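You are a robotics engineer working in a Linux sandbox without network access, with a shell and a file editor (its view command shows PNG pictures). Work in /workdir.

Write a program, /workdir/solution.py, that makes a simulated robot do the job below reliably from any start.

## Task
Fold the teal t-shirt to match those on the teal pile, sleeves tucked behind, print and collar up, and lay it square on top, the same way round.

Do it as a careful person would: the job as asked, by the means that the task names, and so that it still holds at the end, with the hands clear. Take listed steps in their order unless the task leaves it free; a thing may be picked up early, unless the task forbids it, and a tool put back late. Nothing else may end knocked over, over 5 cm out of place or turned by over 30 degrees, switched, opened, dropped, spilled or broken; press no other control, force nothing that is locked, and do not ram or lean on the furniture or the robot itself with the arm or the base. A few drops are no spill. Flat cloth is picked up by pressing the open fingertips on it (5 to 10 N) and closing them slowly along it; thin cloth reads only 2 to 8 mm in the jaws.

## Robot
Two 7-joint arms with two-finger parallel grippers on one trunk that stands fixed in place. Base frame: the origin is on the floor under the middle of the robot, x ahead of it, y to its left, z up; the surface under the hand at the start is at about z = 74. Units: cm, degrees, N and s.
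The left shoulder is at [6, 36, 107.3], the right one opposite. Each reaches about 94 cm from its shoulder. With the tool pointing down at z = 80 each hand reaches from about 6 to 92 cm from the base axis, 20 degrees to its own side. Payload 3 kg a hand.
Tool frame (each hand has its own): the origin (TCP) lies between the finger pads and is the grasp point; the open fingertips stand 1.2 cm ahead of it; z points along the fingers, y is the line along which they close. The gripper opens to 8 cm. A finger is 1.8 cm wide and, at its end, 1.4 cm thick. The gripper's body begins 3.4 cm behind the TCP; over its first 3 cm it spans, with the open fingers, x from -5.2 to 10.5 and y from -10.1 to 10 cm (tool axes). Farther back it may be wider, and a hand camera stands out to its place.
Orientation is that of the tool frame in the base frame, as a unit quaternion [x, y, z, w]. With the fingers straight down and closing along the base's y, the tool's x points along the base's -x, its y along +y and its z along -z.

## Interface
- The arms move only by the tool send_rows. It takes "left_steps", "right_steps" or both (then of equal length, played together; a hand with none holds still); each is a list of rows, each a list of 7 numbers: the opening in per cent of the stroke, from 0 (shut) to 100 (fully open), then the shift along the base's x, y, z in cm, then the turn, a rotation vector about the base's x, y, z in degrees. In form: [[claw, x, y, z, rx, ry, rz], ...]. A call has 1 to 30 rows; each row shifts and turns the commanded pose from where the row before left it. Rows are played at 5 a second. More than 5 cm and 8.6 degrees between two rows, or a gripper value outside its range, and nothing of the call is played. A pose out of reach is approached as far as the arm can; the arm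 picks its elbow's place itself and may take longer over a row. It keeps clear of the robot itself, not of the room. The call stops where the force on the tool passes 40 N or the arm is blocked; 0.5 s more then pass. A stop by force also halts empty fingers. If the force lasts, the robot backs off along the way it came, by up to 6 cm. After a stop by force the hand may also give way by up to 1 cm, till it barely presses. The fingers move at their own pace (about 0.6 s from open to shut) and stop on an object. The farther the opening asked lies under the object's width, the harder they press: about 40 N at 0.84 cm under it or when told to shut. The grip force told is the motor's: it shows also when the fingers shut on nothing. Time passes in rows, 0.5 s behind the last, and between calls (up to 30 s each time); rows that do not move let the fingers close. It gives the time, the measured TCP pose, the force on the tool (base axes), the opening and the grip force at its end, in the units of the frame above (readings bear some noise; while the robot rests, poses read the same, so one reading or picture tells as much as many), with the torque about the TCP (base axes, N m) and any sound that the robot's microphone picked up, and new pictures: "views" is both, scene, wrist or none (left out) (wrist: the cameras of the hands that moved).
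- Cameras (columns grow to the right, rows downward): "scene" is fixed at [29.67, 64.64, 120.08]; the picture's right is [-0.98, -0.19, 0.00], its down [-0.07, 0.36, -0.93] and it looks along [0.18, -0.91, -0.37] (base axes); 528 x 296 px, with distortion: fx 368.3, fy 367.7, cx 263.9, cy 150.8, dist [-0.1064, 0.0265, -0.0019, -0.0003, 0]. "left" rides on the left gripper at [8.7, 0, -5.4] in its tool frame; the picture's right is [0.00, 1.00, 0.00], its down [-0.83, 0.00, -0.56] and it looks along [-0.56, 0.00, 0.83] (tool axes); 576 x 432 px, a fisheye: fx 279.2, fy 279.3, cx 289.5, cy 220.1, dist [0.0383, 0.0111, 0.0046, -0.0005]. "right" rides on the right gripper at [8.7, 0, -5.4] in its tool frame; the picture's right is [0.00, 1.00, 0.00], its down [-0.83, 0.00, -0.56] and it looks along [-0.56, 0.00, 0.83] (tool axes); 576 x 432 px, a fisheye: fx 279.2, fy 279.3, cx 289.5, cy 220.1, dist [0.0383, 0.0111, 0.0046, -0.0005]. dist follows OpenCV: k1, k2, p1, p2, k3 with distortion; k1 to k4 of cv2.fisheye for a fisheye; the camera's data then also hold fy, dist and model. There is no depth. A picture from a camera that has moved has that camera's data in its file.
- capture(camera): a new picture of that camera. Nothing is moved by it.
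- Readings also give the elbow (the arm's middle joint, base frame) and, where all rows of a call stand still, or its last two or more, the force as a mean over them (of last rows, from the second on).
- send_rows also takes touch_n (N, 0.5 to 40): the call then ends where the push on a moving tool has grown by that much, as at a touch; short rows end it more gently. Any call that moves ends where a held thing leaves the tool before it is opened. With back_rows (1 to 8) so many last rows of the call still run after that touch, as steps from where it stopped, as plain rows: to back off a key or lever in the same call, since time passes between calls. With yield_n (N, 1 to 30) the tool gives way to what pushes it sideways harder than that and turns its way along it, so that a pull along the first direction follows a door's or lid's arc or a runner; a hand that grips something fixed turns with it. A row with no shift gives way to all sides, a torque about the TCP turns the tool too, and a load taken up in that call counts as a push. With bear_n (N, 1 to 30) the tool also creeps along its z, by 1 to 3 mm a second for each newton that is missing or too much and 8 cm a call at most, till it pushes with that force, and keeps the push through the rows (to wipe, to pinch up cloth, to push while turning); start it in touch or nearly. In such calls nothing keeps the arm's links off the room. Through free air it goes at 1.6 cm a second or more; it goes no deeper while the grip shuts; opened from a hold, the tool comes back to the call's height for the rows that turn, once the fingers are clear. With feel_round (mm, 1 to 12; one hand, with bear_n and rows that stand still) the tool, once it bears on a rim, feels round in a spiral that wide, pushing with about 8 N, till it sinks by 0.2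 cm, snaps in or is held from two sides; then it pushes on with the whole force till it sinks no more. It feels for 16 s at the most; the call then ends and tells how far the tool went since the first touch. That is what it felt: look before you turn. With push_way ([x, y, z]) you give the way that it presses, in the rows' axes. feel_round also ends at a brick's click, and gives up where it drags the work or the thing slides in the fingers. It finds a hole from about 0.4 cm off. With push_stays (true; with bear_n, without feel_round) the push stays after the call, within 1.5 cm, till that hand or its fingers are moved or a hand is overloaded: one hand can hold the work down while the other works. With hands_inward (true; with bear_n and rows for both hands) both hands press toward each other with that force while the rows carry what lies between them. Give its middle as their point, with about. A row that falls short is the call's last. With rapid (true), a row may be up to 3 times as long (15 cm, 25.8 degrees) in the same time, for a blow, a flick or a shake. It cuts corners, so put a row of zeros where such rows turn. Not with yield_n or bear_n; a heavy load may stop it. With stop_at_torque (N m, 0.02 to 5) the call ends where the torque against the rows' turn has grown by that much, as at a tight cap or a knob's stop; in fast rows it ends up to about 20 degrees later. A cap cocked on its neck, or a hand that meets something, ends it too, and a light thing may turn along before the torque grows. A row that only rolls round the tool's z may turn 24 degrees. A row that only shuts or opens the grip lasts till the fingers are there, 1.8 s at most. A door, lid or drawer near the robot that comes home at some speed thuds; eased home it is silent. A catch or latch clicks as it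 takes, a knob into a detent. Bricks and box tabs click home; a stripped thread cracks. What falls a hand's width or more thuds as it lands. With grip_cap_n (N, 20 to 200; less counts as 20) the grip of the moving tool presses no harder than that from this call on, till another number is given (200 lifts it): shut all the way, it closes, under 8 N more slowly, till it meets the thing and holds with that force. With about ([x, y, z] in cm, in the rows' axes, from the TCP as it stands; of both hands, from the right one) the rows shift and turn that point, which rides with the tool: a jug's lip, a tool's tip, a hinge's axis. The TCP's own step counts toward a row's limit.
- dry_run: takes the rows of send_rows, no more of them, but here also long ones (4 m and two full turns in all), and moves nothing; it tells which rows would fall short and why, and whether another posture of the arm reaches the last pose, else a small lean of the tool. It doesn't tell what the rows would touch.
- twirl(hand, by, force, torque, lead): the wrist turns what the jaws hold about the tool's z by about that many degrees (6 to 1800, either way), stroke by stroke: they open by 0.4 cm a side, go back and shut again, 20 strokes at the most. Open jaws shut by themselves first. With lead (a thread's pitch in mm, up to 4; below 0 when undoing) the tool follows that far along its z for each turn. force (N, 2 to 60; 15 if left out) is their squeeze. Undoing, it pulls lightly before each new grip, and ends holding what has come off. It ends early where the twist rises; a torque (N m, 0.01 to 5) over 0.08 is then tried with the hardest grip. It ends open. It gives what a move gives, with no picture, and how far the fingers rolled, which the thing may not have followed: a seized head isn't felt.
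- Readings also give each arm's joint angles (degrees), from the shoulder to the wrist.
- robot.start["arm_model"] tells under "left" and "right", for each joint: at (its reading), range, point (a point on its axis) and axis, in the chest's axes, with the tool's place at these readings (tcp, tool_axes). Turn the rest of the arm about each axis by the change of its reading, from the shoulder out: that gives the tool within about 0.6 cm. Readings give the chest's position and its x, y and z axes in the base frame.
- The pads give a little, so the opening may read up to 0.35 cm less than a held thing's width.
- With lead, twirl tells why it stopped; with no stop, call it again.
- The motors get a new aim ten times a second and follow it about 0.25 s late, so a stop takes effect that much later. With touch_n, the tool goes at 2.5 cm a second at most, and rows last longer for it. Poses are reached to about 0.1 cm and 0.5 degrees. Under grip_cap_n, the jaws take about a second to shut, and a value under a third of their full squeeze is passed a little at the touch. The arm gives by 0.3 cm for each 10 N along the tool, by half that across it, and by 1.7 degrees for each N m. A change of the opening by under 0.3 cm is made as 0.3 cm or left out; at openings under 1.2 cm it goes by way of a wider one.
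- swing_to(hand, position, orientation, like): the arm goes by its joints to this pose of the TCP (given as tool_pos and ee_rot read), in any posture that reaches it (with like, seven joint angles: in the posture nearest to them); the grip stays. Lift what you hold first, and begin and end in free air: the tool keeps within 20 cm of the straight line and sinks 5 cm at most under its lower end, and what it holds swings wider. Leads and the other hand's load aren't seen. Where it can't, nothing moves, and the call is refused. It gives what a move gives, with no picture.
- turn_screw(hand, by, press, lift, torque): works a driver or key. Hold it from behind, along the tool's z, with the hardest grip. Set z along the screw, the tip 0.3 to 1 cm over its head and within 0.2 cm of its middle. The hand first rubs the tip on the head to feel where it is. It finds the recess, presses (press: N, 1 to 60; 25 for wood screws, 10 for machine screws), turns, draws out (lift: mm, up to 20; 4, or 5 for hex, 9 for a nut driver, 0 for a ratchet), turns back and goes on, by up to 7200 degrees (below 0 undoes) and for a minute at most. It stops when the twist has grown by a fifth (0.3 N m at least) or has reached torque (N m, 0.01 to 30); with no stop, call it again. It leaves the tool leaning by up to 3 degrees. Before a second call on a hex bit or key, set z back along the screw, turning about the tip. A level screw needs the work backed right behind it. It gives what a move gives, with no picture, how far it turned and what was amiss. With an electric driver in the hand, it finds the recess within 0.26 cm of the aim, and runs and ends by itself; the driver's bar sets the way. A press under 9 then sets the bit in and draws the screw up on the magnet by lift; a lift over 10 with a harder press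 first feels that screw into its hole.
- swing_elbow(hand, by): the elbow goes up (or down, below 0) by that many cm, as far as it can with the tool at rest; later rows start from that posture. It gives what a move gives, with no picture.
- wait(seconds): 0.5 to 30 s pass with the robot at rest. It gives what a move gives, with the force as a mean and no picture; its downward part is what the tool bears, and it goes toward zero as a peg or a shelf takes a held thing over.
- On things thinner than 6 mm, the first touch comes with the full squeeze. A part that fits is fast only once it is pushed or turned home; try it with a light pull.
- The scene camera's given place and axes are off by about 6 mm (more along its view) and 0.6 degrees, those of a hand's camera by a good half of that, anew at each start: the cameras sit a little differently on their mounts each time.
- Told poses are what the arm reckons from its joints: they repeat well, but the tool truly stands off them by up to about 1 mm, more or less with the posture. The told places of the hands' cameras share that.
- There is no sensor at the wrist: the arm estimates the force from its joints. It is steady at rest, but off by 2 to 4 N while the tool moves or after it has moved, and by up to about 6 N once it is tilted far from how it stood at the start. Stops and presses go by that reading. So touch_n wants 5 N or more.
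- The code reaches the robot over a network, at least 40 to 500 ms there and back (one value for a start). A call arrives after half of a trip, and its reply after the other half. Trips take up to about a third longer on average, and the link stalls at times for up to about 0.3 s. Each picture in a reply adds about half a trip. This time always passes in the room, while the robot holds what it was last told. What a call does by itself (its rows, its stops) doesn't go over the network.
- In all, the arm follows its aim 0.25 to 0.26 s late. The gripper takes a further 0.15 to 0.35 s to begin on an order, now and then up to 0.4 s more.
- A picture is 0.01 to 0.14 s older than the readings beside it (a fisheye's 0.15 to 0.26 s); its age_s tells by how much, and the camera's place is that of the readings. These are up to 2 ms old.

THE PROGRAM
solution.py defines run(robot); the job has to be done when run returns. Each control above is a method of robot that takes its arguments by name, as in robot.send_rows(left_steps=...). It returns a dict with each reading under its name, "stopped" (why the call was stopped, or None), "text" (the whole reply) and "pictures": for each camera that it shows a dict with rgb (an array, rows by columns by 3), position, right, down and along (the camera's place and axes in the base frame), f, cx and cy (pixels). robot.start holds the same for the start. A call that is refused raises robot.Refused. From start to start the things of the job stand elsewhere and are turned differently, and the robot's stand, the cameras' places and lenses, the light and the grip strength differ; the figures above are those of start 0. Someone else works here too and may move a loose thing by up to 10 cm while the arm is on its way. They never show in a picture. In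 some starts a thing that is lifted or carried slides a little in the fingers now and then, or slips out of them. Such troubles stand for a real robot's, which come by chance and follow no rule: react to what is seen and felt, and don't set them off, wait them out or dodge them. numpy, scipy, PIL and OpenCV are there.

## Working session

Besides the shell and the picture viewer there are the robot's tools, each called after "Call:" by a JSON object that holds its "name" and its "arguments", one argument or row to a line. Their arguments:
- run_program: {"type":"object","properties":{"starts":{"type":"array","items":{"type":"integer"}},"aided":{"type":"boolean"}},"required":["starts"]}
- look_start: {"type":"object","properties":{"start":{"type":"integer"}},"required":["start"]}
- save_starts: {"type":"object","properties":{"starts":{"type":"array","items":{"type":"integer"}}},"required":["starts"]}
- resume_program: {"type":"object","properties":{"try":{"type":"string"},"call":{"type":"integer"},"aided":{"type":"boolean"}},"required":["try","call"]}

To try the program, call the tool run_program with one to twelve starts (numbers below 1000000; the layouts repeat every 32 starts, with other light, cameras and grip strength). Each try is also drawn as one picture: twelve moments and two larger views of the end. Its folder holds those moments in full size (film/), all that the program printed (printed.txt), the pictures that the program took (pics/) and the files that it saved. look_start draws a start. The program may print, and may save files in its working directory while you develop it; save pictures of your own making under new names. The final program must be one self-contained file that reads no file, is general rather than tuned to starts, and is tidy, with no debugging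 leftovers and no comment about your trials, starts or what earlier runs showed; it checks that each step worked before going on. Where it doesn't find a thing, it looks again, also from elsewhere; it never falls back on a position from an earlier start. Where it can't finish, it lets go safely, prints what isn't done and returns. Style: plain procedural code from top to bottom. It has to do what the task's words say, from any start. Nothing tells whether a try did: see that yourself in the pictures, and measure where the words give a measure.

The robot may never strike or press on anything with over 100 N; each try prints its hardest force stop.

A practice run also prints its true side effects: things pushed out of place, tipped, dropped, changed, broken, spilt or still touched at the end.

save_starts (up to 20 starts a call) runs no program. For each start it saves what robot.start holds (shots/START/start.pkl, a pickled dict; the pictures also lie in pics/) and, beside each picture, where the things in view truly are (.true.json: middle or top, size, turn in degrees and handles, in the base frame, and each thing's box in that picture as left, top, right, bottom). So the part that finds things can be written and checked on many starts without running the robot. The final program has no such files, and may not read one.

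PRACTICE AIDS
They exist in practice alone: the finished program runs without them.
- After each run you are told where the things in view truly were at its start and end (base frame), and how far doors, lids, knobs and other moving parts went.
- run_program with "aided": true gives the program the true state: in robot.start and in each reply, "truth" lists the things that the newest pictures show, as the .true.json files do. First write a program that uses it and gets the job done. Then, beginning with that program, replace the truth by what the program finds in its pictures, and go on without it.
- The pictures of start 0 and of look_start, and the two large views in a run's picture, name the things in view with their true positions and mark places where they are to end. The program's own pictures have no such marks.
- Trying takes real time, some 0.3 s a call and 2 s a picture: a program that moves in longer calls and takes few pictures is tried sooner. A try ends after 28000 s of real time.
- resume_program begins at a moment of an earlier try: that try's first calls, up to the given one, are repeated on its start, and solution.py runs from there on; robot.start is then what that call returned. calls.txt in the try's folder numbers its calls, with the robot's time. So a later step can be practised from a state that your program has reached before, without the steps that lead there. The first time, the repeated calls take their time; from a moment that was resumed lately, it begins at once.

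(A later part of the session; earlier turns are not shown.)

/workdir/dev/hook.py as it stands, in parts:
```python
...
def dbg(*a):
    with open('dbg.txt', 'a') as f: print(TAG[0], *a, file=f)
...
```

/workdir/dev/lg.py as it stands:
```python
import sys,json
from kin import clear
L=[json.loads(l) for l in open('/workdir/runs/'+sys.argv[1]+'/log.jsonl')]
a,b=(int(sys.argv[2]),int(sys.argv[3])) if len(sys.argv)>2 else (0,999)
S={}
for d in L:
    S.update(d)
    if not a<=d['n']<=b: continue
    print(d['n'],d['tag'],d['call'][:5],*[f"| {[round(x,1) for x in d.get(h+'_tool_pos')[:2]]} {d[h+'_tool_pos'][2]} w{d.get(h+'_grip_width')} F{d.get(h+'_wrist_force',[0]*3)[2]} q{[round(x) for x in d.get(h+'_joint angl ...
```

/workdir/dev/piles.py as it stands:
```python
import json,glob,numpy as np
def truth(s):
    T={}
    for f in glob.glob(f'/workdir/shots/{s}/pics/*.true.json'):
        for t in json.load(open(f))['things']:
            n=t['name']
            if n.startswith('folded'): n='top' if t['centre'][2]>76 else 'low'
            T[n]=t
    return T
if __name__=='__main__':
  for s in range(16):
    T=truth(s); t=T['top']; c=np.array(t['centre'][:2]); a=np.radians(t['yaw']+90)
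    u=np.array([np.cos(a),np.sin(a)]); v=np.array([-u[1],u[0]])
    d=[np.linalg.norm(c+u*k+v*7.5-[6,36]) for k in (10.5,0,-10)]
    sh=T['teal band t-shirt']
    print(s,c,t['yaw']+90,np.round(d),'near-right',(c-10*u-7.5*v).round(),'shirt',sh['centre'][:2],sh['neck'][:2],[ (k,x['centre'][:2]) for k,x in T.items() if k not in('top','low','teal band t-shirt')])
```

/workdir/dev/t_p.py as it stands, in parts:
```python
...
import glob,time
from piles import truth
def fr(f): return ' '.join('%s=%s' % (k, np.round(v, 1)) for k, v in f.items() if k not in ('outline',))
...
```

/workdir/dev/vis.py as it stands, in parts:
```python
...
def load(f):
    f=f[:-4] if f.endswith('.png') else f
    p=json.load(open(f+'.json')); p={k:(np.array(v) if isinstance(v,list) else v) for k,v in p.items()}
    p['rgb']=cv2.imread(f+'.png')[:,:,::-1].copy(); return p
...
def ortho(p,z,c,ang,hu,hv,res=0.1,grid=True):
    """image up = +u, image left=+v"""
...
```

```bash
cd /workdir/dev; cat orth.py last.py; python3 lg.py 013_start5 15 30 | cut -c1-420;  python3 lg.py 013_start1 16 19 | cut -c1-420; for s in 4 0 12 13 8 10; do echo; echo == $s; grep -v "side" ../runs/013_start$s/dbg.txt | tr '\n' ';' | sed 's/ frame//g; s/offset/o/g'; done
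```

```text
import sys,glob,os
from vis import *
def sheet(files,c,hu,hv,res,cols,z=74.6,ang=0,out='/workdir/pics/m.png'):
    ims=[]
    for f in files:
        A=ortho(load(f),z,c,ang,hu,hv,res)
        g=A.astype('f4'); A=np.clip((g-40)*1.7,0,255).astype('u1')
        cv2.putText(A,f.split('/')[-2]+' '+os.path.basename(f)[:-4],(3,14),0,0.45,(255,255,255),1); ims.append(A)
    while len(ims)%cols: ims.append(np.zeros_like(ims[0]))
    cv2.imwrite(out,np.vstack([np.hstack(ims[i:i+cols]) for i in range(0,len(ims),cols)]))
if __name__=='__main__':
    a=[float(x) for x in sys.argv[1].split(',')]
    sheet(sys.argv[2:],a[:2],a[2],a[3],a[4],int(a[5]),a[6] if len(a)>6 else 74.6)
import glob
def last(run,tag,cam='left'):
    f=sorted(glob.glob(f'/workdir/runs/{run}/p*_{tag}_{cam}.png')); return f[-1] if f else None
15 side2 send_ | [38.9,-15.5] 75.35 w0.31 F9.2 q[51,42,7,106,-10,37,79] | [71.1,-16.1] 75.43 w0.24 F9.9 q[6,50,12,93,-6,37,3] 7.6 6 5 ymin -49 
16 side2 send_ | [36.7,-7.3] 75.7 w0.31 F3.4 q[47,32,6,128,-11,20,77] | [64.8,7.5] 76.77 w0.2 F-0.8 q[40,64,1,62,-23,66,38] 3.5 6 5 ymin -48 
17 side2 send_ | [36.1,-5.0] 78.53 w2.01 F-0.4 q[45,26,8,134,-9,21,75] | [64.2,9.8] 79.65 w2.01 F-1.7 q[42,64,2,58,-22,71,38] 1.8 6 5 ymin -47 
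18 side2 send_ | [36.1,-5.0] 83.01 w7.96 F-0.2 q[44,19,9,135,-7,27,74] | [64.2,9.8] 85.98 w7.99 F-0.2 q[42,58,2,59,-21,75,36] 1.7 6 5 ymin -47  left hand out of reach, approached as far as the arm can: row 2 (row 2: the arm would meet the other arm; short by 2.7 cm and 0.0 degrees)
19 side2 send_ | [36.1,-5.0] 83.01 w7.96 F0.1 q[44,19,9,135,-7,27,74] | [64.2,9.8] 85.98 w7.99 F-0.1 q[42,58,2,59,-21,75,36] 1.7 6 5 ymin -47 
20 side2 send_ | [36.1,-5.8] 85.14 w7.96 F-1.8 q[44,17,10,134,-6,30,73] | [64.2,9.7] 88.3 w7.99 F-1.3 q[42,56,2,60,-21,77,35] 1.3 6 5 ymin -47  left hand out of reach, approached as far as the arm can: row 1 (row 1: the arm would meet the other arm; short by 1.4 cm and 0.0 degrees)
21 side2 send_ | [36.1,-5.8] 85.13 w7.96 F-1.7 q[44,17,10,134,-6,30,73] | [64.2,9.8] 88.34 w7.99 F-0.8 q[42,56,2,60,-21,77,35] 1.2 6 5 ymin -47 
22 side2 send_ | [36.1,-6.3] 86.15 w7.96 F-1.7 q[44,16,10,134,-6,32,74] | [64.2,9.8] 89.89 w7.99 F-1.4 q[42,54,2,59,-21,78,35] 1.3 6 5 ymin -47  left hand out of reach, approached as far as the arm can: row 1 (row 1: the arm would meet the other arm; short by 1.9 cm and 0.0 degrees)
16 side2 send_ | [35.6,0.3] 75.85 w0.26 F1.3 q[20,29,23,139,-40,18,71] | [66.7,3.1] 76.67 w0.28 F1.2 q[40,65,-5,61,-14,69,52] 2.5 6 5 ymin -48 
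17 side2 send_ | [35.9,2.7] 78.78 w1.96 F-1.2 q[14,23,28,144,-35,19,65] | [67.0,5.3] 79.66 w1.98 F-1.0 q[41,66,-5,53,-13,76,52] 1.1 6 5 ymin -48 
18 side2 send_ | [36.0,2.6] 86.14 w8.0 F0.1 q[3,9,43,147,-15,27,50] | [67.0,5.3] 89.09 w8.0 F0.1 q[41,58,-5,53,-13,83,50] 0.5 6 5 ymin -48  left hand out of reach, approached as far as the arm can: row 3 (row 3: the arm would meet the other arm; short by 3.0 cm and 0.0 degrees)
19 side2 send_ | [36.0,2.6] 86.14 w8.0 F0.1 q[3,9,43,147,-15,27,50] | [67.0,5.3] 89.11 w8.0 F0.4 q[41,58,-5,53,-13,83,50] 0.6 6 5 ymin -48 

== 4
start {};start ori=[ 41.6 -31.6] ang=-16.4 wid=17.9 len=21.8;start survey ori=[ 41.6 -31.6] ang=-16.4 wid=17.9 len=21.8 top=77.9 bac=89.0 wal=-54.2;start ori=[37.7 17.5] ang=-17.3 wid=32.4 len=43.8;start ori=[32.8  2.1] ang=-17.4 wid=32.4 len=43.8;half o [-0.3  0.6];half o [-0.8  0. ];half pinch l0.28 z74.75 r0.62 z74.82;half ori=[57.5  9.9] ang=-19.5 wid=18.5 len=20.9;twist ori=[62.4 -2.8] ang=-179.2 wid=18.7 len=21.4;twist ori=[ 41.8 -31.6] ang=-16.3 wid=18.0 len=21.6;lift o [-0.3  0.9];lift o [-0.3 -0.2];lift pinch l0.62 z74.90 r0.75 z74.79;lay ori=[ 41.1 -31.3] ang=-19.5 wid=21.2 len=22.2;
== 0
start {};start ori=[ 37.3 -50.6] ang=18.1 wid=17.9 len=21.7;start survey ori=[ 37.3 -50.6] ang=18.1 wid=17.9 len=21.7 top=77.9 bac=84.1 wal=-64.0;start ori=[29.7 -1.3] ang=8.7 wid=32.8 len=44.4;start ori=[ 32.3 -17.3] ang=8.9 wid=32.8 len=44.4;half o [-0.6  0.2];half o [-0.3 -0.2];half pinch l0.41 z74.75 r0.32 z74.75;half ori=[51.   2.8] ang=10.3 wid=19.1 len=21.1;twist ori=[62.2 -5.3] ang=-178.8 wid=18.8 len=21.8;twist ori=[ 37.7 -50.4] ang=18.2 wid=17.9 len=21.4;lift o [-0.2  0.3];lift o [-0.2 -0.3];lift pinch l0.57 z74.80 r0.59 z74.79;lay ori=[ 37.1 -50.4] ang=15.7 wid=21.0 len=22.4;
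== 12
start {};start ori=[ 33.3 -42.1] ang=11.3 wid=17.8 len=21.5;start survey ori=[ 33.3 -42.1] ang=11.3 wid=17.8 len=21.5 top=77.7 bac=83.8 wal=-59.3;start ori=[24.8  4.5] ang=1.3 wid=32.6 len=44.0;start ori=[ 25.2 -11.8] ang=1.3 wid=32.6 len=44.0;half o [ 0.8 -0.2];half o [0.8 0. ];half pinch l0.31 z74.79 r0.36 z74.73;half ori=[46.  4.] ang=1.7 wid=18.5 len=21.0;twist ori=[59.4 -6. ] ang=-175.6 wid=18.7 len=21.7;twist ori=[ 33.5 -42.1] ang=11.5 wid=17.9 len=21.4;lift o [0.8 1.5];lift o [1.2 0. ];lift pinch l0.66 z74.62 r0.75 z74.85;lay ori=[ 32.2 -43. ] ang=6.8 wid=20.5 len=22.9;
== 13
start {};start ori=[ 41.6 -51.7] ang=9.7 wid=17.8 len=21.4;start survey ori=[ 41.6 -51.7] ang=9.7 wid=17.8 len=21.4 top=77.7 bac=88.7 wal=-64.3;start ori=[29.9  1.3] ang=-0.3 wid=32.5 len=43.9;start ori=[ 29.9 -15. ] ang=-0.0 wid=32.4 len=44.0;half o [-0.2 -0.4];half o [ 0.2 -0.8];half pinch l0.40 z74.77 r0.35 z74.74;half ori=[51.4  0.3] ang=1.7 wid=18.7 len=21.0;twist ori=[61.1 -4.6] ang=-177.6 wid=19.0 len=21.7;twist ori=[ 41.7 -51.8] ang=9.9 wid=17.9 len=21.4;lift o [0.4 0.3];lift o [ 0.3 -1.2];lift pinch l0.57 z74.89 r0.75 z74.72;lay ori=[ 41.3 -51. ] ang=6.2 wid=20.2 len=22.6;
== 8
start {};start ori=[ 32.9 -32.4] ang=-25.1 wid=17.7 len=21.5;start survey ori=[ 32.9 -32.4] ang=-25.1 wid=17.7 len=21.5 top=77.3 bac=83.5 wal=-59.0;start ori=[32.1  6.3] ang=-10.0 wid=32.5 len=44.0;start ori=[29.2 -9.9] ang=-10.2 wid=32.5 len=44.0;half o [-1.  -0.4];half o [-0.6 -0.6];half pinch l0.84 z74.74 r0.36 z74.77;half ori=[51.1  1.1] ang=-10.2 wid=18.6 len=21.6;twist ori=[62.2 -3.2] ang=-180.0 wid=18.5 len=22.2;twist ori=[ 32.9 -32.5] ang=-24.7 wid=18.0 len=21.7;lift o [ 0.6 -0.3];lift o [-0.4 -0.9];lift pinch l0.78 z74.85 r0.67 z74.86;lay ori=[ 31.4 -31.7] ang=-28.9 wid=21.4 len=23.4;
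== 10
start {};start ori=[ 27.9 -37.5] ang=3.3 wid=17.8 len=21.5;start survey ori=[ 27.9 -37.5] ang=3.3 wid=17.8 len=21.5 top=78.1 bac=84.1 wal=-59.2;start ori=[31.2 11. ] ang=-12.7 wid=33.3 len=45.0;start ori=[27.6 -5.1] ang=-12.8 wid=33.2 len=45.0;half o [0.3 0.8];half o [0.3 0.8];half pinch l0.73 z74.76 r0.62 z74.78;half ori=[52.4  5.3] ang=-9.7 wid=19.4 len=21.7;twist ori=[62.3 -5.9] ang=-176.3 wid=19.6 len=21.5;twist ori=[ 28.2 -37.5] ang=3.4 wid=17.8 len=21.3;lift o [-0.6  1. ];lift o [-0.2  1. ];lift pinch l0.77 z74.56 r0.87 z74.70;lay ori=[ 27.2 -37.6] ang=0.8 wid=20.4 len=21.9;
```

```bash
cd /workdir/dev; cat > res.py <<'E'
# result sheet: rows = stages, columns = starts.  usage: res.py run stage,stage starts...
import sys,glob,re,os
from vis import *
from piles import truth
run=sys.argv[1]; stages=sys.argv[2].split(','); S=sys.argv[3:]
def frames(d,tag):
    return [[float(x) for x in re.findall(r'-?\d+\.?\d*',l.split('frame')[1])] for l in open(d+'/dbg.txt') if l.startswith(tag+' frame')]
rows=[]
for st in stages:
    row=[]
    for s in S:
        d='/workdir/runs/%s_start%s'%(run,s); im=np.zeros((320,320,3),'u1')
        try:
            if st=='film':
                A=cv2.imread(d+'/film.png'); im=cv2.resize(A[620:980,140:500],(320,320))
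            else:
                cam='right' if st=='lay' else 'left'
                f=sorted(glob.glob(d+'/p*_%s_%s.png'%(st,cam)))[-1]
                x,y,a,w,L=[q for q in frames(d,'start' if st=='lay' else st) if (st!='lay' or q[4]<30) and (st!='twist' or abs(q[2])>90)][-1 if st!='lay' else 0][:5]
                c=np.array([x,y])+L/2*np.array([np.cos(np.radians(a)),np.sin(np.radians(a))]); h=24 if st=='side2' else 16
                A=ortho(load(f),{'lay':79.0,'side2':74.5}.get(st,75.3),c,a,h,h,h/160)
                im=cv2.resize(np.clip((A.astype('f4')-30)*1.7,0,255).astype('u1'),(320,320))
                if st=='lay': cv2.rectangle(im,(160-94,160-114),(160+94,160+114),(0,255,255),1)
        except Exception as e: print(s,st,repr(e))
        cv2.putText(im,'%s %s'%(s,st),(3,14),0,0.5,(255,255,255),1); row.append(im)
    rows.append(np.hstack(row))
cv2.imwrite('/workdir/pics/m.png',np.vstack(rows))
E
sed -i 's/^from piles import truth$//' res.py; timeout 100 python3 res.py 013 side2,half,twist,lay 4 0 12 13 8 10
```

```text
(no output)
```

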